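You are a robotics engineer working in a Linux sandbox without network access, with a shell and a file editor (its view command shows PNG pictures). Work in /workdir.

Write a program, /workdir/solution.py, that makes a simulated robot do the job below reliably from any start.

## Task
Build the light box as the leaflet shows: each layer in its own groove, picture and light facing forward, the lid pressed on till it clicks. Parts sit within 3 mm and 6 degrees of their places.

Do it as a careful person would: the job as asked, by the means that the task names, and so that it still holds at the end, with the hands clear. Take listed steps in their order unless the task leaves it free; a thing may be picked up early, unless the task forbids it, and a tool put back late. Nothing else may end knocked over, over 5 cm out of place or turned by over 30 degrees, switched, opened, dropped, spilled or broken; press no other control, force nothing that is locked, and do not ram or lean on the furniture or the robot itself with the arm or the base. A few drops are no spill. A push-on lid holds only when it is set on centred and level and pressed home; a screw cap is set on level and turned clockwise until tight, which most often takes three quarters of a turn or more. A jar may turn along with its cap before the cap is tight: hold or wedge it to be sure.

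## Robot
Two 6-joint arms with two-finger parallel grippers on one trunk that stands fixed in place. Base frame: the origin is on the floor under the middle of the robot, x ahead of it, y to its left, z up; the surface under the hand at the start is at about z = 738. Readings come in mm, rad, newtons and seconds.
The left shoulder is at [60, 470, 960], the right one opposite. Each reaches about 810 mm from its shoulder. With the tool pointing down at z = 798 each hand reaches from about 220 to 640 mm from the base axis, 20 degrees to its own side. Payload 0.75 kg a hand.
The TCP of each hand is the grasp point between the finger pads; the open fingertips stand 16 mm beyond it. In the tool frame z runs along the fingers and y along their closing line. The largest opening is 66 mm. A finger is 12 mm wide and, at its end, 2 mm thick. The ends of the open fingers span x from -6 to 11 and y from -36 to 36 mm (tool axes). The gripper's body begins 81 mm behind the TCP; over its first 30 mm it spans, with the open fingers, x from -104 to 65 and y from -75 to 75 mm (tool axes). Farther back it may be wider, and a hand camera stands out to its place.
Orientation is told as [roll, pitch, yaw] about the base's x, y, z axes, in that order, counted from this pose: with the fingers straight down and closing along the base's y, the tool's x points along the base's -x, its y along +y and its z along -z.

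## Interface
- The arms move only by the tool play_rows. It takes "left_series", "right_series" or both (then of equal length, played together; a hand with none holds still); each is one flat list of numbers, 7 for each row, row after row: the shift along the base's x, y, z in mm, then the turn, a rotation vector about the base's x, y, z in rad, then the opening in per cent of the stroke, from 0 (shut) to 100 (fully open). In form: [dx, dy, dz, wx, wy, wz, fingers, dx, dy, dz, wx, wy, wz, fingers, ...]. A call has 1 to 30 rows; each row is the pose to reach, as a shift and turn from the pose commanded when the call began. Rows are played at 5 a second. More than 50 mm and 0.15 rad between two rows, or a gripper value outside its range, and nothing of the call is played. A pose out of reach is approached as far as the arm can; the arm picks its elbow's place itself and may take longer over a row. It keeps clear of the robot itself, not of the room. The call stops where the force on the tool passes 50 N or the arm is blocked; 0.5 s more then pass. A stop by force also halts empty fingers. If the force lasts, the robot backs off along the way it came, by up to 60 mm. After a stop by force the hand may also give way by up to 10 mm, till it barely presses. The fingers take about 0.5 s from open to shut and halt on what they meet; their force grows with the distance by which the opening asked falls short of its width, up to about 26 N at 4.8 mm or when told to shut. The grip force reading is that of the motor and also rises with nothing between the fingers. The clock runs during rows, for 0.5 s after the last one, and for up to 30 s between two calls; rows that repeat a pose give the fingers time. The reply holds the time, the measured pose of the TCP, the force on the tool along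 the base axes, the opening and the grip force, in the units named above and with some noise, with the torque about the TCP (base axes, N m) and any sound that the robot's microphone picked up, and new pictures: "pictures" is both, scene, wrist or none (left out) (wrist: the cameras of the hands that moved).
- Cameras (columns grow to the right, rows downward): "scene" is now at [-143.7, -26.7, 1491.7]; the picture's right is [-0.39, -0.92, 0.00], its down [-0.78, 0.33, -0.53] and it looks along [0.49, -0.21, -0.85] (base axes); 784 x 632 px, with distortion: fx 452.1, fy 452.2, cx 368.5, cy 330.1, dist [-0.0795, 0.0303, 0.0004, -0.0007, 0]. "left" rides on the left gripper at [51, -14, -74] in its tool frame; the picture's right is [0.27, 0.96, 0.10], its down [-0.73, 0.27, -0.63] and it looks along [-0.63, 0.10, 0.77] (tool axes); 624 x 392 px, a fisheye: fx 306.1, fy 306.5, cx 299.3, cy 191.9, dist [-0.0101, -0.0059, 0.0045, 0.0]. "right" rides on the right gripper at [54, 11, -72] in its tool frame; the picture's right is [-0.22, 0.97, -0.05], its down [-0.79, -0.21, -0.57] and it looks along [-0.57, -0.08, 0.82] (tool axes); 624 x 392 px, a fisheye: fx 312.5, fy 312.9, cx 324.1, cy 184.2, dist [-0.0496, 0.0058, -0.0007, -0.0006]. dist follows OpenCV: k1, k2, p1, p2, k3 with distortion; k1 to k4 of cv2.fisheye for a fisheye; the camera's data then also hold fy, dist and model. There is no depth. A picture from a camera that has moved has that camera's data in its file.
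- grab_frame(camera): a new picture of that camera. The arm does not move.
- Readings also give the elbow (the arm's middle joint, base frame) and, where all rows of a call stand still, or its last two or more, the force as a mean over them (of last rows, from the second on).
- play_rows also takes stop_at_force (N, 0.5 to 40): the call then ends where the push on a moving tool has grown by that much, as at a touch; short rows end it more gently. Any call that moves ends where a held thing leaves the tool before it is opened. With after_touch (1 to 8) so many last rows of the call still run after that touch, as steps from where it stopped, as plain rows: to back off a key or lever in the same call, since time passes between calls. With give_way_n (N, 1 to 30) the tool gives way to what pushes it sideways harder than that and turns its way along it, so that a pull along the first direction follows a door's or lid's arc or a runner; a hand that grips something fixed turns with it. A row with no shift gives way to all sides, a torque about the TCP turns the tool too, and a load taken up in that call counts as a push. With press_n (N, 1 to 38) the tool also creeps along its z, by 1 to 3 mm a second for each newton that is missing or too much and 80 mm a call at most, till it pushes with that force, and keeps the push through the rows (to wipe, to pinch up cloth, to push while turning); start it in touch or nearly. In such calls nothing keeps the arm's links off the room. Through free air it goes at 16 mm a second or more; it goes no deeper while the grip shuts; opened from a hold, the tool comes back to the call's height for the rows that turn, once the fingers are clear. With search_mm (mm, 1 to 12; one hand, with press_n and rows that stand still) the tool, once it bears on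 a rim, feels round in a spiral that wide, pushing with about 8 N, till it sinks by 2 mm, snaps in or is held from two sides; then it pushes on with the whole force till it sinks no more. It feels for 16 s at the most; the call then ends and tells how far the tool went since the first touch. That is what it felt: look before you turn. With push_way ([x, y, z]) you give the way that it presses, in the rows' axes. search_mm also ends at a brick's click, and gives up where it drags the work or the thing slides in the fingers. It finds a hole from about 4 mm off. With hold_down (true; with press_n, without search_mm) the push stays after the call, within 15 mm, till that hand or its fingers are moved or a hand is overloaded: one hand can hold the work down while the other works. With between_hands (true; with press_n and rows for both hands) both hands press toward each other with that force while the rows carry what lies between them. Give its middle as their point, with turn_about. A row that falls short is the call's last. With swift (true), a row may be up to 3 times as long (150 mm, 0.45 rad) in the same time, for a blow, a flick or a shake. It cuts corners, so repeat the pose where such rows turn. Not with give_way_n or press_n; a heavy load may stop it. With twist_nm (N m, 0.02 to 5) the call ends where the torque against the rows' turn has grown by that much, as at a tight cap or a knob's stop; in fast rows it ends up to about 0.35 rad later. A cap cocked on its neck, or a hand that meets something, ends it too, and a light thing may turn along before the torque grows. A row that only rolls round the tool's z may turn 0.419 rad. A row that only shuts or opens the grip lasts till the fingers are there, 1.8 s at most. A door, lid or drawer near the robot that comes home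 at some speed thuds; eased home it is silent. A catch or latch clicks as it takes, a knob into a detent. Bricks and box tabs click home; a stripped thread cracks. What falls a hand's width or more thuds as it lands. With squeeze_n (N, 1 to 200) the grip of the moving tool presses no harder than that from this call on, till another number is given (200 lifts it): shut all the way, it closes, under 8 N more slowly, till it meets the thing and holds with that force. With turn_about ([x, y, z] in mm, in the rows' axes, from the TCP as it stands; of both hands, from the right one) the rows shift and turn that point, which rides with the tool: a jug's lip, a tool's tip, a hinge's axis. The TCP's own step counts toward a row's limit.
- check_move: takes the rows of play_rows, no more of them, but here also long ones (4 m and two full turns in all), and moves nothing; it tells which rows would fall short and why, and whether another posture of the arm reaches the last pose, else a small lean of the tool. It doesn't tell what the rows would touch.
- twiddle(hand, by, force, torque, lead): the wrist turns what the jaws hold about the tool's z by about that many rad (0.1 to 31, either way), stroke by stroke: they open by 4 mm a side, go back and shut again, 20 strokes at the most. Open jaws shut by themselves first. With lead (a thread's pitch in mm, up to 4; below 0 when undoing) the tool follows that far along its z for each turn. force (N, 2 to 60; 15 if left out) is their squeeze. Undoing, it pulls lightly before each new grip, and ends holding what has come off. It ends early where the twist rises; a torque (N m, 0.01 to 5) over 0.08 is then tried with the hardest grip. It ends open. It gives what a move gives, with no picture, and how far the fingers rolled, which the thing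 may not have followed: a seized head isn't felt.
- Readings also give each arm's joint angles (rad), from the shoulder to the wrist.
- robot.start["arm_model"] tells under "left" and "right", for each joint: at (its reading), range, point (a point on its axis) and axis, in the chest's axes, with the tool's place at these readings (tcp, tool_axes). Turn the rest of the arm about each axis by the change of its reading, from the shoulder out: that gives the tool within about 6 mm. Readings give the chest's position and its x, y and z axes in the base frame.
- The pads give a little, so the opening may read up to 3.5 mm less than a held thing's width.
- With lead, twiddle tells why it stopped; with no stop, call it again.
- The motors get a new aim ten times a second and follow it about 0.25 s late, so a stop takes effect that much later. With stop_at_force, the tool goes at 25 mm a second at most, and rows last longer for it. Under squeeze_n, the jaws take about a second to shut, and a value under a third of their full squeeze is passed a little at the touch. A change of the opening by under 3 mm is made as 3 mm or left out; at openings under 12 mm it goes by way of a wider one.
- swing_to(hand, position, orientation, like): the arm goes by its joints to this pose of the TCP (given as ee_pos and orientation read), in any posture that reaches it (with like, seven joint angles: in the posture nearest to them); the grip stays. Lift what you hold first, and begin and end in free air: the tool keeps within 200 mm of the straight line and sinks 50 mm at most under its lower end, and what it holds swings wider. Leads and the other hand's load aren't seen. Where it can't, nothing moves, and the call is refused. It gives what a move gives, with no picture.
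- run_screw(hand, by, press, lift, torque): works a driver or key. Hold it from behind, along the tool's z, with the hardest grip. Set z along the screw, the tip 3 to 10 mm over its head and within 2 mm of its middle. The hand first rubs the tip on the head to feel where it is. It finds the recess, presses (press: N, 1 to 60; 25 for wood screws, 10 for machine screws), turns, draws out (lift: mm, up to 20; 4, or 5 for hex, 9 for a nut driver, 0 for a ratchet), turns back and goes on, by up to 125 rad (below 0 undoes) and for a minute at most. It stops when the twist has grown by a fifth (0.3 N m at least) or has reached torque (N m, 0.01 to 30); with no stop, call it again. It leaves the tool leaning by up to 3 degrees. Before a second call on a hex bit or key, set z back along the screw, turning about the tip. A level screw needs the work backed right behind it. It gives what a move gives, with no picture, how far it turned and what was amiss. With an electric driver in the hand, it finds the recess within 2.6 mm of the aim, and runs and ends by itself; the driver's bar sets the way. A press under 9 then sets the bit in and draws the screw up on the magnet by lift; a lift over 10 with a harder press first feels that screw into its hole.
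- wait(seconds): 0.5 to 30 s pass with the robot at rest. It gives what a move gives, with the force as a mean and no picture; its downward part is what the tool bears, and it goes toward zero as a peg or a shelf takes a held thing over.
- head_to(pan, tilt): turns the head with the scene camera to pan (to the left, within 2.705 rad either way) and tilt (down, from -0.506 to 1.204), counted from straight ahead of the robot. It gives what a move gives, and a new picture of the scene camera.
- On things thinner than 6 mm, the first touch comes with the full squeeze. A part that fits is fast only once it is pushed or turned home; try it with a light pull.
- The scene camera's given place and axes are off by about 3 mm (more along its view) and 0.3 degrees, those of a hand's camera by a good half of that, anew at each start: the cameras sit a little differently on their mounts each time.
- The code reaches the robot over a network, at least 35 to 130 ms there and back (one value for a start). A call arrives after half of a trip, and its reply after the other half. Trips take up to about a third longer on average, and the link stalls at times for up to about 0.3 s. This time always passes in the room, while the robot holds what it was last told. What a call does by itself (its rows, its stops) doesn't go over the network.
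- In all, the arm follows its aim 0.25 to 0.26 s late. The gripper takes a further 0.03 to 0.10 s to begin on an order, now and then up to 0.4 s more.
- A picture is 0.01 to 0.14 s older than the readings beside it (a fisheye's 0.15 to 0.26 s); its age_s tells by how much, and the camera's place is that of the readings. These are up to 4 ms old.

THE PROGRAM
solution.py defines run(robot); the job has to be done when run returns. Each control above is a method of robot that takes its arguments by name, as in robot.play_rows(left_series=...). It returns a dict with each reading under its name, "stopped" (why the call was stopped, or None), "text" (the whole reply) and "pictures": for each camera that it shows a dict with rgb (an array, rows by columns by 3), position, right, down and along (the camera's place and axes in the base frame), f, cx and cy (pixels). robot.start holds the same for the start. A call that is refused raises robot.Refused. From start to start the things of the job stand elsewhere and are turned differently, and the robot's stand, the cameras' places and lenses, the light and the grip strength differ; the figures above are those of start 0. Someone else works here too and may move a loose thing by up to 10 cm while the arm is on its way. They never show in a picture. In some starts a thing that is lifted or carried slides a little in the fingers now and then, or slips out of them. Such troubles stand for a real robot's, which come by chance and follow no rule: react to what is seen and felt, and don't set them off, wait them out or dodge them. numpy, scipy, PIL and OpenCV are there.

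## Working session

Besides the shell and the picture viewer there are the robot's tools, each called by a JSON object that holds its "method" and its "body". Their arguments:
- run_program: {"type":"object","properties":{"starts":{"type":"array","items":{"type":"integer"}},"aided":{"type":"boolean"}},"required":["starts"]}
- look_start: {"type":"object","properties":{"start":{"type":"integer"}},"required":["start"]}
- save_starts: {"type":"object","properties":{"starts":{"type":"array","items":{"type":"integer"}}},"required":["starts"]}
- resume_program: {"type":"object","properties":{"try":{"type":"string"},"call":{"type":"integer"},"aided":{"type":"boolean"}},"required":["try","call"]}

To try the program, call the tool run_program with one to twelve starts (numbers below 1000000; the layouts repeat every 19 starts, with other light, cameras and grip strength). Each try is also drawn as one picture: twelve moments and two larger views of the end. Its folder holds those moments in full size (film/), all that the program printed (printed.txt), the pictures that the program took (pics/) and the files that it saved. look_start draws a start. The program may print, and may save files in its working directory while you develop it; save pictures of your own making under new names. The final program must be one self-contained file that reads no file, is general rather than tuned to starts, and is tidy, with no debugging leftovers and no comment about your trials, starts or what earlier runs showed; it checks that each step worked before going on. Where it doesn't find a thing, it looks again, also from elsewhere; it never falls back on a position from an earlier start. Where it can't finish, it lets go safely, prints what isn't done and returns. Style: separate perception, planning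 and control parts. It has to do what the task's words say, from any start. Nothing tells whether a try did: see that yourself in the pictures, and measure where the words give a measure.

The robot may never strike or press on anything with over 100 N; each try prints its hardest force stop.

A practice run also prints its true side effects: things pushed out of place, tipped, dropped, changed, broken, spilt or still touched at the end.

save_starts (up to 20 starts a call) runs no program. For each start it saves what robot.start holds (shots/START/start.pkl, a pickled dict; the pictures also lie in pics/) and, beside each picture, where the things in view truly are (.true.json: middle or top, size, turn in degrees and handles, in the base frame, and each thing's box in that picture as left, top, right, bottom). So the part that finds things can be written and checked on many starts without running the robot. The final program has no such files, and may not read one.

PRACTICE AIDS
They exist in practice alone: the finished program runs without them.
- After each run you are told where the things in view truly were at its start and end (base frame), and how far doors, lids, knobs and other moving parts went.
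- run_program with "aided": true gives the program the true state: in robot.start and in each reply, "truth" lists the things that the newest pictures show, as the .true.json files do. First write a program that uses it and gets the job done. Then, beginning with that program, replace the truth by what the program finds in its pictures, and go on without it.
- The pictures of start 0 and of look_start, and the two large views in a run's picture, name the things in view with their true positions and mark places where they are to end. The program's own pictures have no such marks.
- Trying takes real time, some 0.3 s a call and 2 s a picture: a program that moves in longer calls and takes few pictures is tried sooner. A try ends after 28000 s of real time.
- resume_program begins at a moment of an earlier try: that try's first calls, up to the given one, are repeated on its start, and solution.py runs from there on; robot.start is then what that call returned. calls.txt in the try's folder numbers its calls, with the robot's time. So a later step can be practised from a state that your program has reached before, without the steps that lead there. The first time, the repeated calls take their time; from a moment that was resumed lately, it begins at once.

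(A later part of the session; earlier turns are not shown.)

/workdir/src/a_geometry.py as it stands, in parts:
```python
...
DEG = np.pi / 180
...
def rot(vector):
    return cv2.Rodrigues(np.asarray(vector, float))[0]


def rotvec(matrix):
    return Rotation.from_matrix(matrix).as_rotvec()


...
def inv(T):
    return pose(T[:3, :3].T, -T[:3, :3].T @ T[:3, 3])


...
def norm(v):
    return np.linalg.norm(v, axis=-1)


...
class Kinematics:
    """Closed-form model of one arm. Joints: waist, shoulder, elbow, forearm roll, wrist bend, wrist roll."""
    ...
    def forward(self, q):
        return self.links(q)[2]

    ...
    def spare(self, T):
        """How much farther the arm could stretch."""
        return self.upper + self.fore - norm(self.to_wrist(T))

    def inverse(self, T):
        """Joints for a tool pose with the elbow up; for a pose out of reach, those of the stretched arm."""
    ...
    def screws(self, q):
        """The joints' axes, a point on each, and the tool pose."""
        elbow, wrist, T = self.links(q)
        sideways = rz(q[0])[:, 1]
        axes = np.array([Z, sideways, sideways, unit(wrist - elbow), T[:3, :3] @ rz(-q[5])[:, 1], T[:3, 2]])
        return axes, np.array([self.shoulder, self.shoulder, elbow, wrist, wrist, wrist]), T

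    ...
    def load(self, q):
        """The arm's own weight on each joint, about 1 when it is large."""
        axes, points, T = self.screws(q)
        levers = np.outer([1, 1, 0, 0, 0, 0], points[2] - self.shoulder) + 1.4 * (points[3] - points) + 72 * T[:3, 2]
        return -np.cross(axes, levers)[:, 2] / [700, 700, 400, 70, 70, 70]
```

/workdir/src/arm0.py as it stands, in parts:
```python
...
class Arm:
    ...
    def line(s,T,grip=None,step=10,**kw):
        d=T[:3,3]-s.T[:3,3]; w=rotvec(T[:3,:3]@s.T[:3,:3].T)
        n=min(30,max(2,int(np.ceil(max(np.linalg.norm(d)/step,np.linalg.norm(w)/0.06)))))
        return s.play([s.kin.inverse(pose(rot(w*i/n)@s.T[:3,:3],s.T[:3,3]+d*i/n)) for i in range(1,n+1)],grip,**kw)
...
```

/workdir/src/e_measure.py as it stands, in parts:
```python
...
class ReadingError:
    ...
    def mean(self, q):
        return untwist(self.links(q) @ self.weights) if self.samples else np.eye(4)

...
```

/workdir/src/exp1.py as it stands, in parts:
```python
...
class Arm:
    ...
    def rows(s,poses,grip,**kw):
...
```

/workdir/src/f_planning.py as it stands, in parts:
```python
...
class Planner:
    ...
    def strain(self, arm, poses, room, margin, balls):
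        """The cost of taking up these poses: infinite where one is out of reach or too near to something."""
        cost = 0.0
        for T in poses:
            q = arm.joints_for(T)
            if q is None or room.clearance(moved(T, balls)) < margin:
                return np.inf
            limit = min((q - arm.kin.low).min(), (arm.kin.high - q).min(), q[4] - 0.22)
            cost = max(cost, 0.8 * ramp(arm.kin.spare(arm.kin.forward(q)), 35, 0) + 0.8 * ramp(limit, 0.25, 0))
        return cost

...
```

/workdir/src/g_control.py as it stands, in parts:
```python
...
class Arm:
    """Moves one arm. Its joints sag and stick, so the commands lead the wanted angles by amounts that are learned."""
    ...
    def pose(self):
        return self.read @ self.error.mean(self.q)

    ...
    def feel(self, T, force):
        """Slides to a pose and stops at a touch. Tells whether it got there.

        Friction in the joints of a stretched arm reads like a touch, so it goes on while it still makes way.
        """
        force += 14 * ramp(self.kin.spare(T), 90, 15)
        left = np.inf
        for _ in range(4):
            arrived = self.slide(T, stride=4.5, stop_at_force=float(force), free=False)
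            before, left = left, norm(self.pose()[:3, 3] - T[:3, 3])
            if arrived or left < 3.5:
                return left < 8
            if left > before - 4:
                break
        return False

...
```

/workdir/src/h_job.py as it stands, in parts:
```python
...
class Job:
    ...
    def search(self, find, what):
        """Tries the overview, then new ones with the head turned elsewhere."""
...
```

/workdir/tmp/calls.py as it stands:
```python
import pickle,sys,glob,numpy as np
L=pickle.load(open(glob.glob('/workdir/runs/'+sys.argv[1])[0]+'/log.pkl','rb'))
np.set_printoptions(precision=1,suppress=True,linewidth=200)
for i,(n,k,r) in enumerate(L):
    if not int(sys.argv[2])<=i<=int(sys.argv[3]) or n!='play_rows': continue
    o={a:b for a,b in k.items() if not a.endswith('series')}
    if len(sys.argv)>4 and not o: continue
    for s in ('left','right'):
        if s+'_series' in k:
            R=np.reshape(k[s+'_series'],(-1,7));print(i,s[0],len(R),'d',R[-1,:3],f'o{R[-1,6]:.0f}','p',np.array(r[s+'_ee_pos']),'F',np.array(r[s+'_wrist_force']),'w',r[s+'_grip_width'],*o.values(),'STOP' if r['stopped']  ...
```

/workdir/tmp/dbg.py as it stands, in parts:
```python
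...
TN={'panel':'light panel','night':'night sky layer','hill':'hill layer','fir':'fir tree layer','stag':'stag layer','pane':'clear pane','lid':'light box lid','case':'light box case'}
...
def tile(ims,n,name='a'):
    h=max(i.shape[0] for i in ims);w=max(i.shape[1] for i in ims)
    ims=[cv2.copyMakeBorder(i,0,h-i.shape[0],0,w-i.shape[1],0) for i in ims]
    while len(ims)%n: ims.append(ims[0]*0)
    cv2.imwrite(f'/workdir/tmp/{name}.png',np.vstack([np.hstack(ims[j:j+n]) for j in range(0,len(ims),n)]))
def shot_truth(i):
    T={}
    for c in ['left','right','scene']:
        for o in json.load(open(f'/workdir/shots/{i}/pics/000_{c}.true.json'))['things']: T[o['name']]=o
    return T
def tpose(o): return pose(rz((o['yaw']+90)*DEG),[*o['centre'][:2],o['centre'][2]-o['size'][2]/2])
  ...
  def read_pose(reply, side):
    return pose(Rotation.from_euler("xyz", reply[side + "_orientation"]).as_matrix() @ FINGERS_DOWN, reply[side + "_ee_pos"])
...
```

```bash
cd /workdir && cat > tmp/lifts.py <<'E'
import pickle,sys,glob,numpy as np
np.set_printoptions(precision=1,suppress=True,linewidth=200)
for run in sorted(glob.glob('/workdir/runs/'+sys.argv[1])):
    L=pickle.load(open(run+'/log.pkl','rb'));print(run[14:])
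    for i,(n,k,r) in enumerate(L[:-2]):
        for s in ('left','right'):
            if s+'_series' in k and s+'_series' in L[i+1][1]:
                R=np.reshape(k[s+'_series'],(-1,7))
                if len(R)==3 and R[-1,6]==0 and not R[:,:6].round(3).any():
                    r0=L[i-1][2];r1=L[i+1][2];R1=np.reshape(L[i+1][1][s+'_series'],(-1,7))
                    P=lambda r:np.array(r[s+'_ee_pos']);F=lambda r:np.array(r[s+'_wrist_force'])
                    print(i,s[0],P(r),'w',r[s+'_grip_width'],'shut dp',P(r)-P(r0),'dF',F(r)-F(r0),'| cmd',R1[-1,:3],'got',P(r1)-P(r),'F',F(r1))
E
python3 tmp/lifts.py '010*'; python3 - <<'E'
exec(open('/workdir/tmp/dbg.py').read())
for i in range(19):
    T=shot_truth(i)
    if TN['case'] not in T: continue
    s=T['grey project board']['size'][0]/802;C=tpose(T[TN['case']])
    print(i,*[f"{(inv(C)@tpose(T[TN[n]]))[0,3]/s:7.1f} {T[TN[n]]['size'][1]:4.1f}" for n in ['panel','night','hill','fir','stag','pane']])
print(T['hill layer'])
E
```

```text
010_start0
48 r [514.  -52.5 845.8] w 5.0 shut dp [ 0.9 -0.6 -0.9] dF [-3.  -3.1  0.7] | cmd [ 4.7  2.4 62.4] got [ 0.3 -0.5 27.3] F [ 2.5  0.9 -8.4]
104 r [ 299.9 -530.1  838.3] w 1.9 shut dp [0.9 0.  0. ] dF [1.7 1.7 0.4] | cmd [ 7.5 -4.4 38.8] got [ 2.1 -1.8 29.2] F [  0.2  -0.7 -10.5]
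138 r [ 431.9 -445.5  842.3] w 1.9 shut dp [ 0.4 -0.3 -0.9] dF [-3.2  0.  -0.9] | cmd [ 6.9 -1.5 43.6] got [ 2.3 -1.  28.6] F [ 1.2  0.2 -8.8]
179 r [321.9 -42.2 846.1] w 1.9 shut dp [ 0.2 -0.1 -0.5] dF [-1.  -3.4  0. ] | cmd [ 3.2  2.  50.7] got [ 0.6 -0.8 27.9] F [ 1.8  2.5 -7.6]
233 r [448.5  45.2 843. ] w 1.9 shut dp [ 0.  -0.4 -1.9] dF [-10.5 -12.3  -2.1] | cmd [ 2.5  3.  55. ] got [ 0.3 -3.4 20.3] F [ 2.6  1.1 -8.4]
272 r [ 236.6 -395.2  844.4] w 1.2 shut dp [ 0.4  0.  -0.3] dF [ 1.9  0.7 -1.3] | cmd [ 9.1 -1.7 36.2] got [ 1.6 -1.7 28. ] F [  2.4   0.2 -11.8]
307 r [ 275.9 -230.8  775.3] w 21.1 shut dp [ 0.2 -0.2  0. ] dF [0.8 3.9 1.1] | cmd [ 3.9  5.8 41.4] got [ 1.4  2.3 33.4] F [ 0.4 -0.4 -9.9]
323 r [ 278.2 -226.6  775.1] w 21.1 shut dp [ 0.4  0.2 -0.1] dF [-1.3 -3.3 -0.7] | cmd [ 4.9  6.2 41.2] got [-0.9 -0.3 26.4] F [-0.9  0.4 -8.9]
010_start13
25 l [616.5 253.4 858.2] w 5.3 shut dp [-0.1  0.1 -0.3] dF [-16.7   5.3  -2.8] | cmd [ 1.5 -0.5 50.8] got [ 1.3  3.2 20.9] F [18.1 -3.5 -5.1]
127 r [ 611.3 -314.6  860.1] w 2.0 shut dp [-0.1 -0.1 -0.9] dF [3.1 1.2 2.2] | cmd [ 2.8  0.7 50.7] got [ 0.1 -0.9 26.4] F [-1.9  0.  -7.6]
177 r [ 708.4 -232.8  834.4] w 6.3 shut dp [-0.9  2.5  0.6] dF [-15.   -1.8   9.8] | cmd [-4.7  0.6 21.9] got [-5.8  0.1  2.3] F [ 35.3   6.1 -11.9]
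010_start16
25 l [639.6 197.9 820.5] w 4.9 shut dp [ 0.7 -0.3 -0.1] dF [-1.9 -1.3  0.7] | cmd [-1.9 -0.  44.9] got [-3.6  2.  12.4] F [  6.9  -2.5 -11. ]
148 r [ 524.9 -411.   849. ] w 1.9 shut dp [ 0.1 -0.1 -0.1] dF [ 1.3  0.5 -1.2] | cmd [ 3.  -0.8 44.8] got [-1.2 -0.2 24. ] F [-0.1 -0.2 -7.9]
182 r [ 630.4 -275.8  849.9] w 1.9 shut dp [-0.3  0.3 -0.6] dF [-25.9  -0.9  -0.3] | cmd [ 0.6  0.3 48.1] got [-2.7 -0.6 20.8] F [-0.2  1.4 -7.7]
225 r [433.4  71.9 845.2] w 1.9 shut dp [-0.1  0.  -0.4] dF [-3.3 -3.8 -1.4] | cmd [ 3.4  2.2 56.8] got [ 0.6 -1.6 21.8] F [ 0.7  0.7 -7.2]
267 l [535.2 237.  839.8] w 2.0 shut dp [ 0.3 -0.2 -0.3] dF [ 3.3  0.1 -0.6] | cmd [ 5.  -0.3 49.8] got [-0.9  1.  22.5] F [-3.   1.1 -7.1]
324 r [ 424.8 -267.2  848.9] w 1.2 shut dp [ 0.   0.2 -0.5] dF [-5.3  1.3  0. ] | cmd [ 6.3  1.1 47.1] got [ 0.3 -0.2 29.8] F [ 0.5  0.  -8.3]
358 r [421.1 -78.2 771. ] w 21.4 shut dp [ 0.4  0.3 -0.2] dF [3.8 2.3 3.8] | cmd [ 3.6  2.4 45.8] got [-0.7 -1.2 23.3] F [ 9.3  8.2 -8.7]
010_start2
25 l [514.6 304.3 848.7] w 5.0 shut dp [-0.5 -0.1 -0.9] dF [ 7.6 -4.5  4.1] | cmd [ 3.1 -2.1 46.5] got [-2.   0.9 19.9] F [ 0.9  0.4 -8. ]
61 r [ 528.6 -261.   852.7] w 2.0 shut dp [ 0.   0.2 -0.1] dF [-0.6  1.1  0.5] | cmd [ 3.8  0.5 48.8] got [-1.7  1.1 25. ] F [-2.1  0.5 -8.4]
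113 r [ 619.  -150.2  851.5] w 2.8 shut dp [0.4 0.3 0. ] dF [10.   3.   0.9] | cmd [ 1.   0.5 54.7] got [-5.4 -1.2  0.9] F [ 36.4   9.6 -16.6]
0    51.3  6.0   -28.5  2.0    76.3  2.0  -132.3  2.0   -33.9  2.0  -128.2  2.0
1    60.0  6.0   -31.3  2.0    74.1  2.0  -130.3  2.0   -30.0  2.0  -129.7  2.0
2    74.8  6.0   -29.1  2.0    75.5  2.0  -131.5  2.0   -33.1  2.0  -115.3  2.0
3    77.2  6.0   -26.8  2.0    78.0  2.0  -126.7  2.0   -30.1  2.0  -127.8  2.0
4    52.5  6.0   -33.4  2.0    73.1  2.0  -129.5  2.0   -28.8  2.0  -129.3  2.0
5    77.0  6.0   -28.6  2.0    77.4  2.0  -126.7  2.0   -24.8  2.0  -130.1  2.0
6    77.7  6.0   -33.3  2.0    72.9  2.0  -129.4  2.0   -29.3  2.0  -129.7  2.0
7    74.8  6.0   -24.5  2.0    79.3  2.0  -129.1  2.0   -29.1  2.0  -128.8  2.0
8    76.0  6.0   -26.0  2.0    77.5  2.0  -127.1  2.0   -26.7  2.0  -128.8  2.0
9    75.3  6.0   -25.5  2.0    76.5  2.0  -131.0  2.0   -28.0  2.0  -127.5  2.0
10    77.5  6.0   -32.7  2.0    73.6  2.0  -129.8  2.0   -29.4  2.0  -128.6  2.0
11    78.2  6.0   -27.8  2.0    77.0  2.0  -125.5  2.0   -24.6  2.0  -128.6  2.0
12    74.9  6.0   -25.4  2.0    78.5  2.0  -128.6  2.0   -27.6  2.0  -127.1  2.0
13    77.6  6.0   -28.0  2.0    76.8  2.0  -127.1  2.0   -25.5  2.0  -128.9  2.0
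14    74.7  6.0   -28.7  2.0    75.8  2.0  -132.0  2.0   -28.7  2.0  -126.4  2.0
15    76.6  6.0   -27.2  2.0    77.8  2.0  -126.3  2.0   -29.8  2.0  -128.6  2.0
16    76.4  6.0   -26.3  2.0    77.6  2.0  -127.1  2.0   -26.2  2.0  -130.2  2.0
17    60.3  6.0   -28.8  2.0    76.1  2.0  -126.3  2.0   -24.3  2.0  -131.7  2.0
{'name': 'hill layer', 'centre': [632.0, -218.0, 796.0], 'size': [131.0, 2.0, 98.0], 'yaw': -78.0, 'tilt': 2, 'foot_top_z': [747.0, 845.0], 'box': [502, 242, 562, 276]}
```

```bash
cd /workdir && python3 tmp/replay.py '010_start2' 103 112 | cut -c1-200; ls runs/010_start2/pics | tail -8
```

```text
#106 sight 0.98 n94 t0.0 [ 0.1  1.1 -1.   0.8 -0.9  0.1] [ 0.5  0.2 -0.2  1.5 -3.6  2.1]
#109 register 0.93 n102 t0.6 [ 1.6 -2.5  0.3 -5.7 -3.9  3.5] [ 0.  -0.  -0.2 -0.2 -0.2 -0. ]
#109 sight 0.79 n92 t0.1 [ 0.   0.4 -0.1  0.3  0.5 -0.1] [-1.  -0.6 -0.6  0.5  2.  -5.9]
123_left.json
123_left.png
124_right.json
124_right.png
129_right.json
129_right.png
133_right.json
133_right.png
```

View /workdir/tmp/a.png

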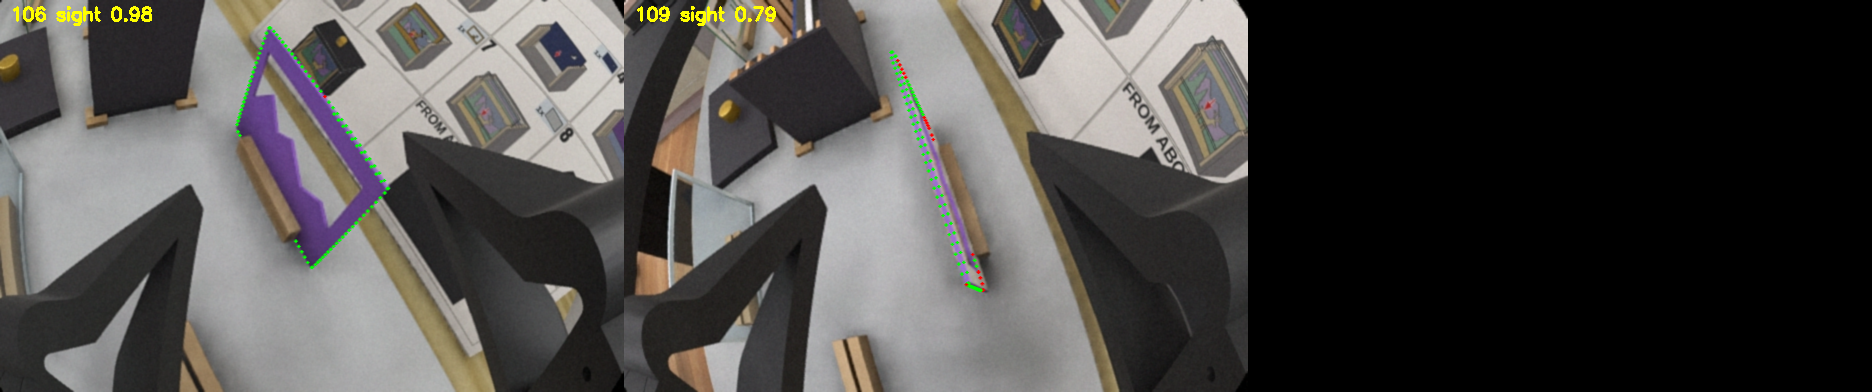

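```bash
cd /workdir && grep -n "TROUBLE\|slid\|left the\|heard" runs/010_start0/notes.txt runs/010_start16/notes.txt runs/008_start5/notes.txt runs/009_start5/notes.txt | cut -c1-250; grep -n -A12 "plan lid" runs/010_start0/notes.txt | cut -c1-220 | head -30
```

```text
runs/010_start0/notes.txt:3:#31 TROUBLE panel the fingers met something
runs/010_start0/notes.txt:36:#309 play_rows stopped in row 1 (right hand): the held thing left the tool; the commanded pose is now the measured one
runs/010_start0/notes.txt:37:#309 TROUBLE lid it has slipped out of the fingers
runs/010_start0/notes.txt:41:#342 play_rows heard: snap
runs/010_start16/notes.txt:5:#61 TROUBLE panel the fingers met something
runs/010_start16/notes.txt:10:#76 TROUBLE panel the fingers met something
runs/010_start16/notes.txt:43:#381 play_rows heard: snap
runs/009_start5/notes.txt:13:#296 play_rows heard: snap
34:#296 plan lid R(y2 z32 l15^)
35-#306 play_rows stopped in row 5 (right hand): the force on the tool changed by as much as was asked; the commanded pose now lies on the row's line, as far along as the tool got
36-#309 play_rows stopped in row 1 (right hand): the held thing left the tool; the commanded pose is now the measured one
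37-#309 TROUBLE lid it has slipped out of the fingers
38:#316 plan lid R(y2 z32 l15^)
39-#337 lid over [-0.1  0.1 -0.2 -0.   1.7  9.9]
40-#341 lid down [-0.2 -0.2  0.   0.8 -0.4  2.2] [0.8 0.4 7.6]
41-#342 play_rows heard: snap
42-#345 pressed 14 [ 0.8  2.6 17.6] [ 0.   0.3 -0.   1.4 -0.7  0.2]
43-#351 seated lid None
```

```bash
cd /workdir && cat > tmp/lagdata.py <<'E'
exec(open('/workdir/tmp/dbg.py').read())
out=[]
for run in sorted(glob.glob('/workdir/runs/'+sys.argv[1])):
    L=pickle.load(open(run+'/log.pkl','rb'))
    for s in ('left','right'):
        kin=Kinematics(L[0][2],s);q=kin.inverse(read_pose(L[0][2],s));aim=q-np.array([0,8,9,0,0,0])*1e-3;seg=0
        for i,(n,k,r) in enumerate(L[:-1]):
            if s+'_series' not in k: continue
            R=np.reshape(k[s+'_series'],(-1,7));O=kin.forward(aim)
            A=np.array([aim]+[kin.inverse(pose(rot(x[3:6])@O[:3,:3],O[:3,3]+x[:3])) for x in R])
            if r['stopped'] or 'out of reach' in r['text'] or 'press_n' in k:
                seg+=1;q=kin.inverse(read_pose(r,s));aim=q.copy() if 'measured one' in r['text'] else q+(A[-1]-A[-1]);continue
            rr=L[i+1][2] if L[i+1][0]=='wait' else r
            q1=kin.inverse(read_pose(rr,s))
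            axes,points,T=kin.screws(q1);F=np.array(rr[s+'_wrist_force']);M=np.array(rr[s+'_wrist_torque'])
            tau=(np.cross(axes,(T[:3,3]-points)/1000)@F+axes@M)
            if L[i+1][0]=='wait' and 'stop_at_force' not in k: out.append(dict(key=(run,s,seg),q0=q,q=q1,A=A,load=kin.load(q1),tau=tau,i=i))
            q,aim=q1,A[-1]
pickle.dump(out,open('/workdir/tmp/lag.pkl','wb'));print(len(out))
import matplotlib;matplotlib.use('Agg');import matplotlib.pyplot as P
f,ax=P.subplots(3,4,figsize=(18,11))
for c,j in enumerate((0,1,2,4)):
    D=[d for d in out if d['key'][2]==0]
    e=np.array([d['q'][j]-d['A'][-1,j] for d in D])*1e3;l=np.array([d['load'][j if j else 1] for d in D]);t=np.array([d['tau'][j] for d in D])
    dr=np.array([np.sign(d['A'][-1,j]-d['A'][-2,j]) for d in D])
    ax[0,c].scatter(l,e,c=dr,s=12,cmap='coolwarm');ax[0,c].set_title(f'joint {j}: q-aim vs load')
    ax[1,c].scatter(t,e,c=l,s=12);ax[1,c].set_title('q-aim vs tau')
    l=np.array([d['load'][j if j else 1] for d in out]);t=np.array([d['tau'][j] for d in out]);dr=np.array([np.sign(d['A'][-1,j]-d['A'][-2,j]) for d in out])
    ax[2,c].scatter(l,t,c=dr,s=12,cmap='coolwarm');ax[2,c].set_title('tau vs load')
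P.tight_layout();P.savefig('/workdir/tmp/a.png',dpi=80)
E
python3 tmp/lagdata.py '010*'
```

```text
260Traceback (most recent call last):
  File "/workdir/tmp/lagdata.py", line 20, in <module>
    import matplotlib;matplotlib.use('Agg');import matplotlib.pyplot as P
    ^^^^^^^^^^^^^^^^^
ModuleNotFoundError: No module named 'matplotlib'
```

```bash
cd /workdir && cat > tmp/plot.py <<'E'
import numpy as np,cv2
def scat(x,y,c,title,W=400,H=280):
    im=np.full((H,W,3),255,np.uint8);x=np.array(x,float);y=np.array(y,float);c=np.array(c,float)
    x0,x1=x.min(),x.max();y0,y1=y.min(),y.max();c=(c-c.min())/(np.ptp(c)+1e-9)
    px=lambda a,b:(int(35+(a-x0)/(x1-x0+1e-9)*(W-45)),int(H-20-(b-y0)/(y1-y0+1e-9)*(H-45)))
    for v in np.linspace(y0,y1,5): cv2.line(im,px(x0,v),px(x1,v),(220,)*3);cv2.putText(im,f'{v:.3g}',(0,px(x0,v)[1]+4),0,.35,(0,0,0))
    for v in np.linspace(x0,x1,5): cv2.line(im,px(v,y0),px(v,y1),(220,)*3);cv2.putText(im,f'{v:.3g}',(px(v,y0)[0]-18,H-5),0,.35,(0,0,0))
    for a,b,k in zip(x,y,c): cv2.circle(im,px(a,b),2,(int(255*(1-k)),0,int(255*k)),-1)
    cv2.putText(im,title,(40,14),0,.45,(0,0,0));return im
E
python3 - <<'E'
import re
s=open('/workdir/tmp/lagdata.py').read().split('import matplotlib')[0]
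s+='''
exec(open('/workdir/tmp/plot.py').read());ims=[]
for j in (0,1,2,4):
    D=[d for d in out if d['key'][2]==0]
    e=np.array([d['q'][j]-d['A'][-1,j] for d in D])*1e3;l=np.array([d['load'][j if j else 1] for d in D]);t=np.array([d['tau'][j] for d in D])
    dr=np.array([np.sign(d['A'][-1,j]-d['A'][-2,j]) for d in D])
    ims+=[scat(l,e,dr,f'j{j} q-aim vs load'),scat(t,e,l,'q-aim vs tau')]
    l=np.array([d['load'][j if j else 1] for d in out]);t=np.array([d['tau'][j] for d in out]);dr=np.array([np.sign(d['A'][-1,j]-d['A'][-2,j]) for d in out])
    ims+=[scat(l,t,dr,'tau vs load')]
tile(ims,3)
'''
open('/workdir/tmp/lagdata.py','w').write(s)
E
python3 tmp/lagdata.py '0[01][80]*'
```

```text
309
```

View /workdir/tmp/a.png

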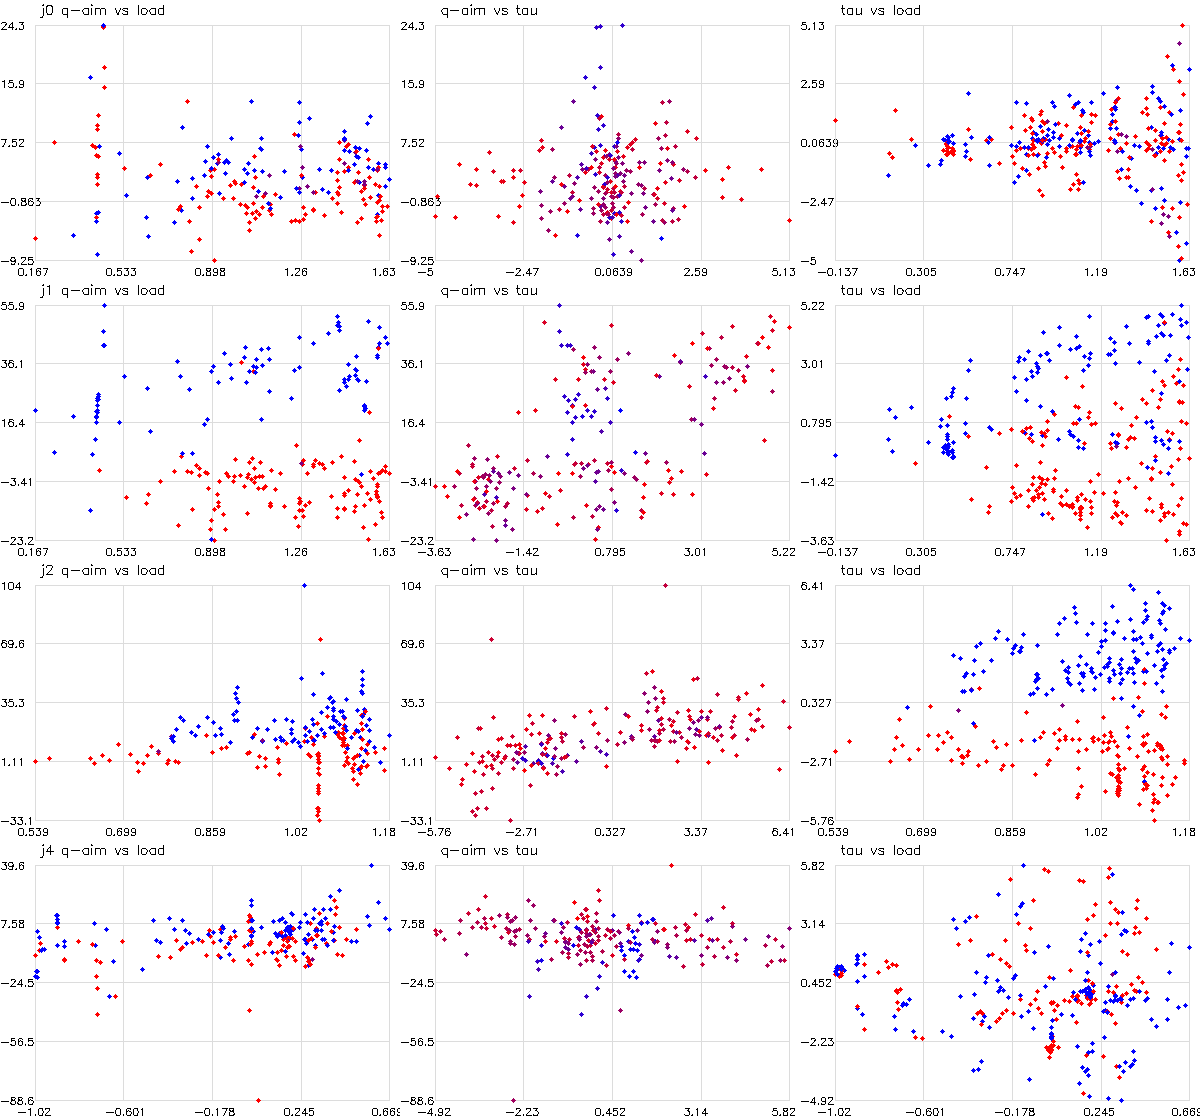

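```bash
cd /workdir && cat > tmp/lagfit.py <<'E'
exec(open('/workdir/tmp/dbg.py').read())
import os
if not os.path.exists('/workdir/tmp/lag2.pkl') or len(sys.argv)>1:
  DATA=[]
  for run in sorted(glob.glob('/workdir/runs/'+(sys.argv[1] if len(sys.argv)>1 else '0[01][80]*'))):
    L=pickle.load(open(run+'/log.pkl','rb'))
    for s in ('left','right'):
        st={k:v for k,v in L[0][2].items() if k!='pictures'};seq=[]
        for i,(n,k,r) in enumerate(L[:-1]):
            if s+'_series' not in k: continue
            rr=L[i+1][2] if L[i+1][0]=='wait' else r
            kind='reset' if 'measured one' in r['text'] else 'lost' if r['stopped'] or 'out of reach' in r['text'] or 'press_n' in k else 'free' if L[i+1][0]=='wait' and 'stop_at_force' not in k else 'touch'
            seq.append((np.reshape(k[s+'_series'],(-1,7)),read_pose(rr,s),kind,i))
        DATA.append((run[14:],s,st,seq))
  pickle.dump(DATA,open('/workdir/tmp/lag2.pkl','wb'))
DATA=pickle.load(open('/workdir/tmp/lag2.pkl','rb'))
def run(P,verbose=False):
    errs=[];fin=[]
    for name,s,st,seq in DATA:
        kin=Kinematics(st,s);q=kin.inverse(read_pose(st,s));aim=kin.forward(q-np.array([0,8,9,0,0,0])*1e-3)
        x=np.array(P['x'],float)*1e-3;C=np.diag(np.r_[[.005]*3,[2.]*3,(np.array(P['s'])*1e-3).ravel()]**2)
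        for R,T,kind,i in seq:
            O=aim;p=q.copy();d=np.zeros(6)
            for row in R:
                aim=pose(rot(row[3:6])@O[:3,:3],O[:3,3]+row[:3]);a=kin.inverse(aim);l=kin.load(a)
                c=a+x[0]*l;f=x[1]+x[2]*np.abs(l);n=np.clip(p,c-f,c+f);d=np.where(np.abs(n-p)>1e-4,np.sign(n-p),d);p=n
            q0=q;q=kin.inverse(T)
            if kind=='reset': aim=T;C[:6]=0;C[:,:6]=0;C[:6,:6]=np.diag([.004]*3+[2]*3)**2;continue
            if kind=='lost': aim=kin.forward(q+a-p);C[:6,:6]+=np.diag([.008]*3+[4]*3)**2;continue
            C[:6,:6]+=np.diag([P['wr']]*3+[P['wp']]*3)**2
            if kind!='free': continue
            Tp=kin.forward(p);e=np.r_[rotvec(T[:3,:3]@Tp[:3,:3].T)/DEG,T[:3,3]-Tp[:3,3]];errs.append([kin.spare(T),len(R),*e,*(q-p)*1e3,i])
            axes,points,_=kin.screws(a);J=np.hstack([axes,np.cross(axes,aim[:3,3]-points)]).T;Ji=np.linalg.inv(J)
            H=np.hstack([Ji,np.diag(l),-np.diag(d),-np.diag(d*np.abs(l))]);N=Ji@np.diag([P['nr']]*3+[P['np']]*3)**2@Ji.T+np.diag(np.array(P['nq'])*1e-3)**2
            N+=np.diag((d==0)*1.0)
            K=C@H.T@np.linalg.inv(H@C@H.T+N);u=K@(q-p);C=C-K@H@C
            x=x+u[6:].reshape(3,6);aim=pose(rot(u[:3])@aim[:3,:3],aim[:3,3]+u[3:6])
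        fin.append(x*1e3)
    E=np.array(errs)
    if verbose:
        print(np.mean(fin,0));print(np.std(fin,0))
        for lo,hi in ((0,25),(25,60),(60,150),(150,900)):
            m=(E[:,0]>=lo)&(E[:,0]<hi)&(E[:,-1]>20);print(lo,m.sum(),'rms',np.sqrt((E[m,2:14]**2).mean(0)),'mean',E[m,5:8].mean(0))
    m=E[:,-1]>20
    return np.mean(norm(E[m,5:8])),np.mean(norm(E[m,2:5]))
P=dict(x=[[0,17,9.5,11,1,0],[3.1,10,4,2,3.7,1.9],[0,8,2,0,0,0]],s=[[0,4,3,3,3,1],[1,3,2,1,1,1],[0,3,2,1,1,0]],wr=1e-4,wp=.03,nr=.002,np=.6,nq=[1,2,2,2,2,2])
if __name__=='__main__':
  print(run(P,True))
  for k,vs in dict(wr=(0,5e-4),wp=(0,.2),nr=(.001,.004),np=(.2,1.2),nq=([.3]*6,[3]*6)).items():
    print(k,[np.round(run({**P,k:v}),3) for v in vs])
E
python3 tmp/lagfit.py
```

```text
[[ 0.   18.7   7.51  8.95  2.85  0.  ]
 [ 2.28 10.06  4.58  2.2   3.67  2.11]
 [ 0.    8.73  2.6   0.1  -0.11  0.  ]]
[[0.   2.66 0.99 2.69 3.02 0.  ]
 [0.51 1.36 0.9  0.22 0.91 0.56]
 [0.   0.89 0.92 0.3  0.35 0.  ]]
0 29 rms [ 0.25  0.28  0.19  1.26  0.85  4.02  1.4  11.83 21.06  4.61 10.25  8.39] mean [-0.34  0.13  0.51]
25 52 rms [0.18 0.21 0.18 0.78 0.75 2.53 1.45 5.79 7.31 4.54 5.65 5.21] mean [-0.1  -0.29  0.18]
60 62 rms [ 0.26  0.32  0.17  0.64  0.67  2.72  1.34  4.15 15.03  6.84 17.19  9.43] mean [-0.    0.03 -0.37]
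150 136 rms [ 0.26  0.28  0.21  1.26  1.42  2.56  4.82  6.27 10.41  5.16 11.13  6.98] mean [0.12 0.4  0.05]
(np.float64(2.1310106264823334), np.float64(0.33210467244967395))
wr [array([2.13, 0.33]), array([2.13, 0.33])]
wp [array([2.15, 0.33]), array([2.07, 0.33])]
nr [array([2.19, 0.34]), array([2.12, 0.33])]
np [array([2.14, 0.34]), array([2.17, 0.33])]
nq [array([2.15, 0.34]), array([2.15, 0.33])]
```

```bash
cd /workdir && cat > tmp/lagnow.py <<'E'
import sys
ALL=[]
for rn in sys.argv[1:]:
    sys.argv=['x',rn,'100000','100000'];G={'__name__':'x','sys':sys};exec(open('/workdir/tmp/replay.py').read(),G)
    np=G['np'];Arm=G['Arm'];_p=Arm.play
    def play(s,path,opening=None,free=True,_p=_p,G=G,**o):
        r=_p(s,path,opening,free,**o)
        if r and free and G['F'].i>20:
            W=s.kin.forward(path[-1]);ALL.append([s.kin.spare(W),len(path),*G['rotvec'](s.read[:3,:3]@W[:3,:3].T)/G['DEG'],*(s.read[:3,3]-W[:3,3]),*(s.q-path[-1])*1e3])
        return r
    Arm.play=play
    try: G['run'](G['F'])
    except G['Done']: pass
E=np.array(ALL);np.set_printoptions(precision=2)
for lo,hi in ((0,25),(25,60),(60,150),(150,900)):
    m=(E[:,0]>=lo)&(E[:,0]<hi);print(lo,m.sum(),'mad',np.abs(E[m,2:14]).mean(0),'mean',E[m,5:8].mean(0))
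print(np.linalg.norm(E[:,5:8],axis=1).mean(),np.linalg.norm(E[:,2:5],axis=1).mean())
E
time python3 tmp/lagnow.py 010_start0 010_start2 010_start13 010_start16; sed -i "s/'rms',np.sqrt((E\[m,2:14\]\*\*2).mean(0))/'mad',np.abs(E[m,2:14]).mean(0)/" tmp/lagfit.py; python3 tmp/lagfit.py | sed -n 7,11p
```

```text
The light box is built.
Not done: hill, fir, stag, pane, lid (hill: the right arm was stopped on its way)
Not done: hill, fir, stag, pane, lid (hill: the right arm was stopped on its way)
The light box is built.
0 25 mad [ 0.19  0.36  0.19  1.19  0.58  3.34  1.42  8.13 15.59  3.7   6.07  4.5 ] mean [-1.06 -0.2  -1.52]
25 49 mad [ 0.27  0.33  0.2   1.07  0.92  3.52  1.54  6.34 10.36  5.73  7.73  7.27] mean [-0.53 -0.33 -1.94]
60 47 mad [0.33 0.26 0.16 0.87 1.01 2.45 2.19 6.51 8.94 5.17 7.98 7.51] mean [-0.12  0.21 -0.55]
150 116 mad [ 0.36  0.39  0.29  1.82  1.76  2.92  5.78  8.24 10.6   5.97  9.13  9.4 ] mean [0.02 0.53 0.09]
4.012530386765417 0.598489009631707
0 29 mad [ 0.19  0.22  0.15  0.84  0.63  2.59  1.11  5.87 12.4   3.71  6.25  5.58] mean [-0.34  0.13  0.51]
25 52 mad [0.15 0.17 0.15 0.61 0.59 1.65 1.15 4.22 5.62 3.38 4.39 3.97] mean [-0.1  -0.29  0.18]
60 62 mad [0.18 0.16 0.13 0.49 0.53 1.24 1.06 2.88 5.92 3.71 6.28 4.43] mean [-0.    0.03 -0.37]
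150 136 mad [0.18 0.18 0.15 0.88 0.97 1.4  3.13 4.26 5.36 3.89 5.05 5.08] mean [0.12 0.4  0.05]
(np.float64(2.1310106264823334), np.float64(0.33210467244967395))
real	1m24.291s
user	2m12.059s
sys	0m2.188s
```

```bash
cd /workdir && python3 tmp/calls.py '010_start0' 22 49; echo; python3 tmp/calls.py '010_start16' 22 92; head -14 runs/010_start16/notes.txt | cut -c1-170; head -5 runs/010_start0/notes.txt | cut -c1-170
```

```text
23 r 10 d [ 64.4 -23.7 -10. ] o100 p [514.4 -48.  912.8] F [-17.3 -11.6  -0.5] w 66.0 
26 r 4 d [ -1.8  -3.4 -50.5] o42 p [512.7 -51.7 866.4] F [1.6 1.3 4.6] w 27.9 
28 r 5 d [  1.1   6.9 -17.2] o42 p [514.6 -50.8 858.5] F [ 9.9  6.7 -1.8] w 27.9 15.903220519386617 STOP
29 r 4 d [ -1.3  -0.2 -17.1] o42 p [513.9 -51.9 853.5] F [0.4 0.  3.5] w 27.9 15.903220519386617 
30 r 3 d [ 3.8  2.8 68.7] o42 p [515.7 -50.9 892.2] F [ 1.5  1.3 -6.3] w 27.9 
32 l 4 d [ 5.4  0.9 -2.6] o100 p [ 279.8  588.2 1047.9] F [-9.6 -4.9 -7.1] w 66.0 
34 r 27 d [-238.3 -543.5  139.8] o100 p [ 284.8 -589.2 1063.9] F [10.4 -5.   3.2] w 66.0 
39 r 27 d [ 171.5  566.1 -129.3] o100 p [450.2 -29.  931.6] F [ -7.7 -12.2   0.6] w 66.0 
42 r 10 d [ 68.8 -25.7 -12.1] o100 p [517.3 -52.1 920.6] F [-17.5 -11.7  -1.8] w 66.0 
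45 r 5 d [ -8.1   1.  -52.6] o42 p [512.5 -50.6 872. ] F [2.2 1.1 5.1] w 27.9 
47 r 7 d [  2.9  -3.2 -25.1] o42 p [513.1 -51.9 846.7] F [-4.1 -2.3  3.6] w 27.9 15.76275626213304 
48 r 3 d [0. 0. 0.] o0 p [514.  -52.5 845.8] F [-7.1 -5.4  4.3] w 5.0 
49 r 5 d [ 4.7  2.4 62.4] o0 p [514.3 -53.  873.1] F [ 2.5  0.9 -8.4] w 5.0 

22 l 4 d [  0.  -41.    0.5] o45 p [640.6 222.2 819.7] F [-29.1   4.5   4.1] w 30.0 
24 l 6 d [ -1.1 -24.4   1. ] o45 p [638.9 198.2 820.6] F [-28.2   6.9   4.8] w 30.0 22.934256786636748 
25 l 3 d [0. 0. 0.] o0 p [639.6 197.9 820.5] F [-30.1   5.6   5.5] w 4.9 
26 l 5 d [-1.9 -0.  44.9] o0 p [636.  199.9 832.9] F [  6.9  -2.5 -11. ] w 5.0 
27 l 6 d [ -0.9   0.5 103.4] o0 p [640.1 198.2 937.3] F [-4.8  0.2 -9.4] w 4.8 
29 l 18 d [-315.4 -159.4   75. ] o0 p [ 328.1   34.9 1032. ] F [ 12.9 -13.3   2.3] w 4.8 
31 r 29 d [-162.1  189.3  157.2] o100 p [ 262.5  -47.  1105.7] F [ -2.2 -11.8  -5.9] w 66.0 
34 r 12 d [ 69.6  -6.3 -15.5] o100 p [ 331.9  -52.5 1095.1] F [-3.5 -0.6  0.9] w 66.0 
37 r 4 d [ -2.8  11.4 -37.9] o42 p [ 330.   -42.5 1058.1] F [1.6 0.4 4.8] w 28.0 
39 r 6 d [  0.3   5.8 -23.3] o42 p [ 330.1  -36.8 1034.7] F [ 1.6 -0.3  5.6] w 28.0 10.0 
40 r 3 d [0. 0. 0.] o0 p [ 330.5  -36.8 1033.5] F [-0.2 -1.7  4.4] w 4.8 
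41 l 3 d [0. 0. 0.] o45 p [ 327.6   35.  1031.7] F [0.6 0.4 0.1] w 29.8 
42 l 5 d [ 0.9 55.2 18.6] o45 p [ 329.7   88.3 1056.1] F [ 10.5 -12.2   3.4] w 29.8 
45 l 22 d [-49.7 496.6 -13.7] o45 p [ 279.8  589.3 1052.7] F [9.6 4.2 3. ] w 29.8 
47 r 11 d [  9.8 -18.9  20.7] o0 p [ 338.   -53.2 1052. ] F [0.7 2.9 4.4] w 4.8 
49 l 23 d [ -42.4 -497.4   -0.5] o100 p [ 235.5   92.2 1058.7] F [ 1.1 -0.5  7. ] w 65.8 
52 l 25 d [ 93.6   6.5 -79.8] o100 p [323.7  99.4 971.8] F [-9.1  4.1  3.6] w 65.8 
55 l 4 d [ -1.5 -31.6  41.7] o42 p [325.   68.4 997.2] F [-1.3  2.5 -8.7] w 27.8 
57 l 6 d [  0.8 -21.3  -4.4] o42 p [ 325.7   58.3 1004.6] F [ 3.6 -3.7  2. ] w 27.8 10.0 STOP
58 l 3 d [ -2.  -10.5   4.5] o42 p [ 324.    53.2 1006.4] F [ 0.5 -1.9  1.4] w 27.8 10.0 STOP
59 l 2 d [ 0.3 -5.5  3.2] o42 p [ 324.8   52.4 1008.5] F [ 2.  -3.3  1.8] w 27.8 10.0 STOP
60 l 3 d [ -3.4  32.7 -28. ] o42 p [322.7  84.2 983.7] F [ 4.8 -4.2  1.1] w 27.8 
62 r 4 d [1.6 2.2 4.3] o0 p [ 338.9  -52.2 1053.2] F [-7.2 -5.4 -1.4] w 4.8 
64 l 24 d [-92.   11.8  90.3] o100 p [ 232.6   95.9 1068.4] F [  3.9 -12.    3.2] w 65.8 
67 l 25 d [ 101.6    4.1 -101.4] o100 p [327.9 103.2 971.9] F [-10.7   4.8   3.5] w 65.8 
70 l 4 d [ -3.2 -32.2  41. ] o42 p [327.7  71.6 998.6] F [-0.7  2.9 -9.7] w 27.8 
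72 l 6 d [  0.  -21.9  -3.6] o42 p [ 328.5   64.5 1002.9] F [ 3.7 -5.   0.5] w 27.8 10.0 STOP
73 l 4 d [ -2.8 -15.7   7.7] o42 p [ 327.7   60.5 1007.4] F [ 2.4 -4.8  3.2] w 27.8 10.0 STOP
74 l 3 d [ -3.1 -11.4   1.8] o42 p [ 326.7   59.2 1008.9] F [ 3.  -4.1  2.1] w 27.8 10.0 STOP
75 l 3 d [ -5.1  27.  -28.7] o42 p [321.6  85.7 986.2] F [ 3.1 -3.4  4.4] w 27.8 
77 r 4 d [0.3 0.2 1.4] o0 p [ 340.   -52.2 1052.5] F [ 1.1  0.6 -0.6] w 4.8 
79 l 11 d [-65.   33.5  35. ] o100 p [ 258.8  119.4 1012.2] F [10.4 -8.1 -5.8] w 65.8 
82 l 7 d [ 74.9 -20.3 -46.1] o100 p [328.4 101.2 970. ] F [-11.4   4.5   3.4] w 65.8 
85 l 4 d [ -3.3 -32.6  39.2] o42 p [326.3  69.5 993.1] F [-1.3  2.  -8.2] w 27.8 
87 l 6 d [ -0.1 -20.2  16.7] o42 p [ 327.7   48.8 1008.8] F [-0.3  1.6 -8.1] w 27.8 10.0 
88 l 3 d [0. 0. 0.] o0 p [ 327.5   48.2 1009.3] F [-0.7  1.1  0.2] w 4.8 
89 r 3 d [0. 0. 0.] o45 p [ 340.5  -52.6 1054.5] F [1.8 1.1 1.3] w 29.9 
90 r 5 d [ -5.5 -56.   35.9] o45 p [ 336.2 -104.7 1085.2] F [ 9.3  8.3 -3.7] w 29.9 
#14 plan panel L(y-68 z83 l-55^ s4)R(y0 z102 l30^)L(y-30 z1 l-135^)R(y-25 z99 l-48^)
#57 play_rows stopped in row 4 (left hand): the force on the tool changed by as much as was asked; the commanded pose now lies on the row's line, as far along as the tool
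#58 play_rows stopped in row 3 (left hand): the force on the tool changed by as much as was asked; the commanded pose now lies on the row's line, as far along as the tool
#59 play_rows stopped in row 2 (left hand): the force on the tool changed by as much as was asked; the commanded pose now lies on the row's line, as far along as the tool
#61 TROUBLE panel the fingers met something
#61 plan panel R(y-2 z101 l30^)L(y-30 z1 l-135^)R(y-25 z99 l-48^)
#72 play_rows stopped in row 4 (left hand): the force on the tool changed by as much as was asked; the commanded pose now lies on the row's line, as far along as the tool
#73 play_rows stopped in row 4 (left hand): the force on the tool changed by as much as was asked; the commanded pose now lies on the row's line, as far along as the tool
#74 play_rows stopped in row 3 (left hand): the force on the tool changed by as much as was asked; the commanded pose now lies on the row's line, as far along as the tool
#76 TROUBLE panel the fingers met something
#76 plan panel R(y-2 z101 l30^)L(y-30 z1 l-135^)R(y-25 z99 l-48^)
#121 miss 109 [-1.1  0.6  0.1 -2.9 -4.7 -7.3]
#127 miss 109 [-0.6  0.3  0.1 -1.2 -2.6 -1.2]
#131 miss 87 [-0.4 -0.5 -0.  -0.3 -0.8  1.7]
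#15 plan panel R(y0 z102 l30^)
#28 play_rows stopped in row 3 (right hand): the force on the tool changed by as much as was asked; the commanded pose now lies on the row's line, as far along as the too
#31 TROUBLE panel the fingers met something
#38 plan panel R(y0 z102 l30^)
#63 miss 108 [-0.7  1.2  0.  -0.7 -0.9  3.4]
```

```bash
cd /workdir && cat > tmp/stopfit.py <<'E'
exec(open('/workdir/tmp/dbg.py').read())
import re
x=np.array([[0,18.7,7.5,9,2.8,0],[2.3,10,4.6,2.2,3.7,2.1],[0,8.7,2.6,0,0,0]])*1e-3
def back(kin,L,s,i):
    "commanded pose after call i, reckoned from the next free moves"
    est=[];acc=np.eye(4);rows=[]
    for k in range(i+1,min(i+40,len(L)-1)):
        n,kw,r=L[k]
        if s+'_series' not in kw: continue
        if r['stopped'] or 'press_n' in kw or 'out of reach' in r['text']: break
        rows.append((k,np.reshape(kw[s+'_series'],(-1,7))))
    return rows
def sim(kin,aim,q,rows,L,s):
    res=[]
    for k,R in rows:
        O=aim;p=q.copy()
        for row in R:
            aim=pose(rot(row[3:6])@O[:3,:3],O[:3,3]+row[:3]);a=kin.inverse(aim);l=kin.load(a);c=a+x[0]*l;f=x[1]+x[2]*abs(l);p=np.clip(p,c-f,c+f)
        T=read_pose(L[k+1][2] if L[k+1][0]=='wait' else L[k][2],s);q=kin.inverse(T);P=kin.forward(p)
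        if np.abs(R[-1,:3]).max()>20: res.append(np.r_[rotvec(T[:3,:3]@P[:3,:3].T),T[:3,3]-P[:3,3]])
    return np.array(res),aim
def solve(kin,L,s,i,rows):
    T=read_pose(L[i][2],s);aim=T
    for _ in range(4):
        r,end=sim(kin,aim,kin.inverse(T),rows,L,s)
        if not len(r): return None,None
        u=np.median(r,0);aim=pose(rot(u[:3])@aim[:3,:3],aim[:3,3]+u[3:])
    return aim,end
for run in sorted(glob.glob('/workdir/runs/0[01][90]*')):
    L=pickle.load(open(run+'/log.pkl','rb'))
    for s in ('left','right'):
        kin=Kinematics(L[0][2],s);last=0
        for i,(n,kw,r) in enumerate(L):
            if s+'_series' not in kw or not r['stopped']: continue
            prev=[(k,np.reshape(L[k][1][s+'_series'],(-1,7))) for k in range(last+1,i) if s+'_series' in L[k][1]];l0=last;last=i
            if "row's line" not in r['text']: continue
            _,before=solve(kin,L,s,l0,prev);after,_=solve(kin,L,s,i,back(kin,L,s,i))
            if before is None or after is None: continue
            N=int(re.search(r'row (\d+)',r['text'])[1]);R=np.vstack([np.zeros(7),np.reshape(kw[s+'_series'],(-1,7))]);o=before[:3,3]
            print(run[14:],i,'row',N,R[N-1,:3],R[N,:3],'cmd after',after[:3,3]-o,'tool',read_pose(L[i-1][2],s)[:3,3]-o,'->',read_pose(r,s)[:3,3]-o)
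E
python3 tmp/stopfit.py
```

```text
010_start0 28 row 3 [ 3.81  1.2  -4.86] [ 0.37  6.31 -8.4 ] cmd after [0.64 0.79 6.85] tool [-3.2  -1.4  -6.13] -> [ -1.2   -0.6  -12.53]Traceback (most recent call last):
  File "/workdir/tmp/stopfit.py", line 40, in <module>
    print(run[14:],i,'row',N,R[N-1,:3],R[N,:3],'cmd after',after[:3,3]-o,'tool',read_pose(L[i-1][2],s)[:3,3]-o,'->',read_pose(r,s)[:3,3]-o)
                                                                                ~~~~~~~~~^^^^^^^^^^^^^
  File "<string>", line 27, in read_pose
KeyError: 'right_orientation'
```

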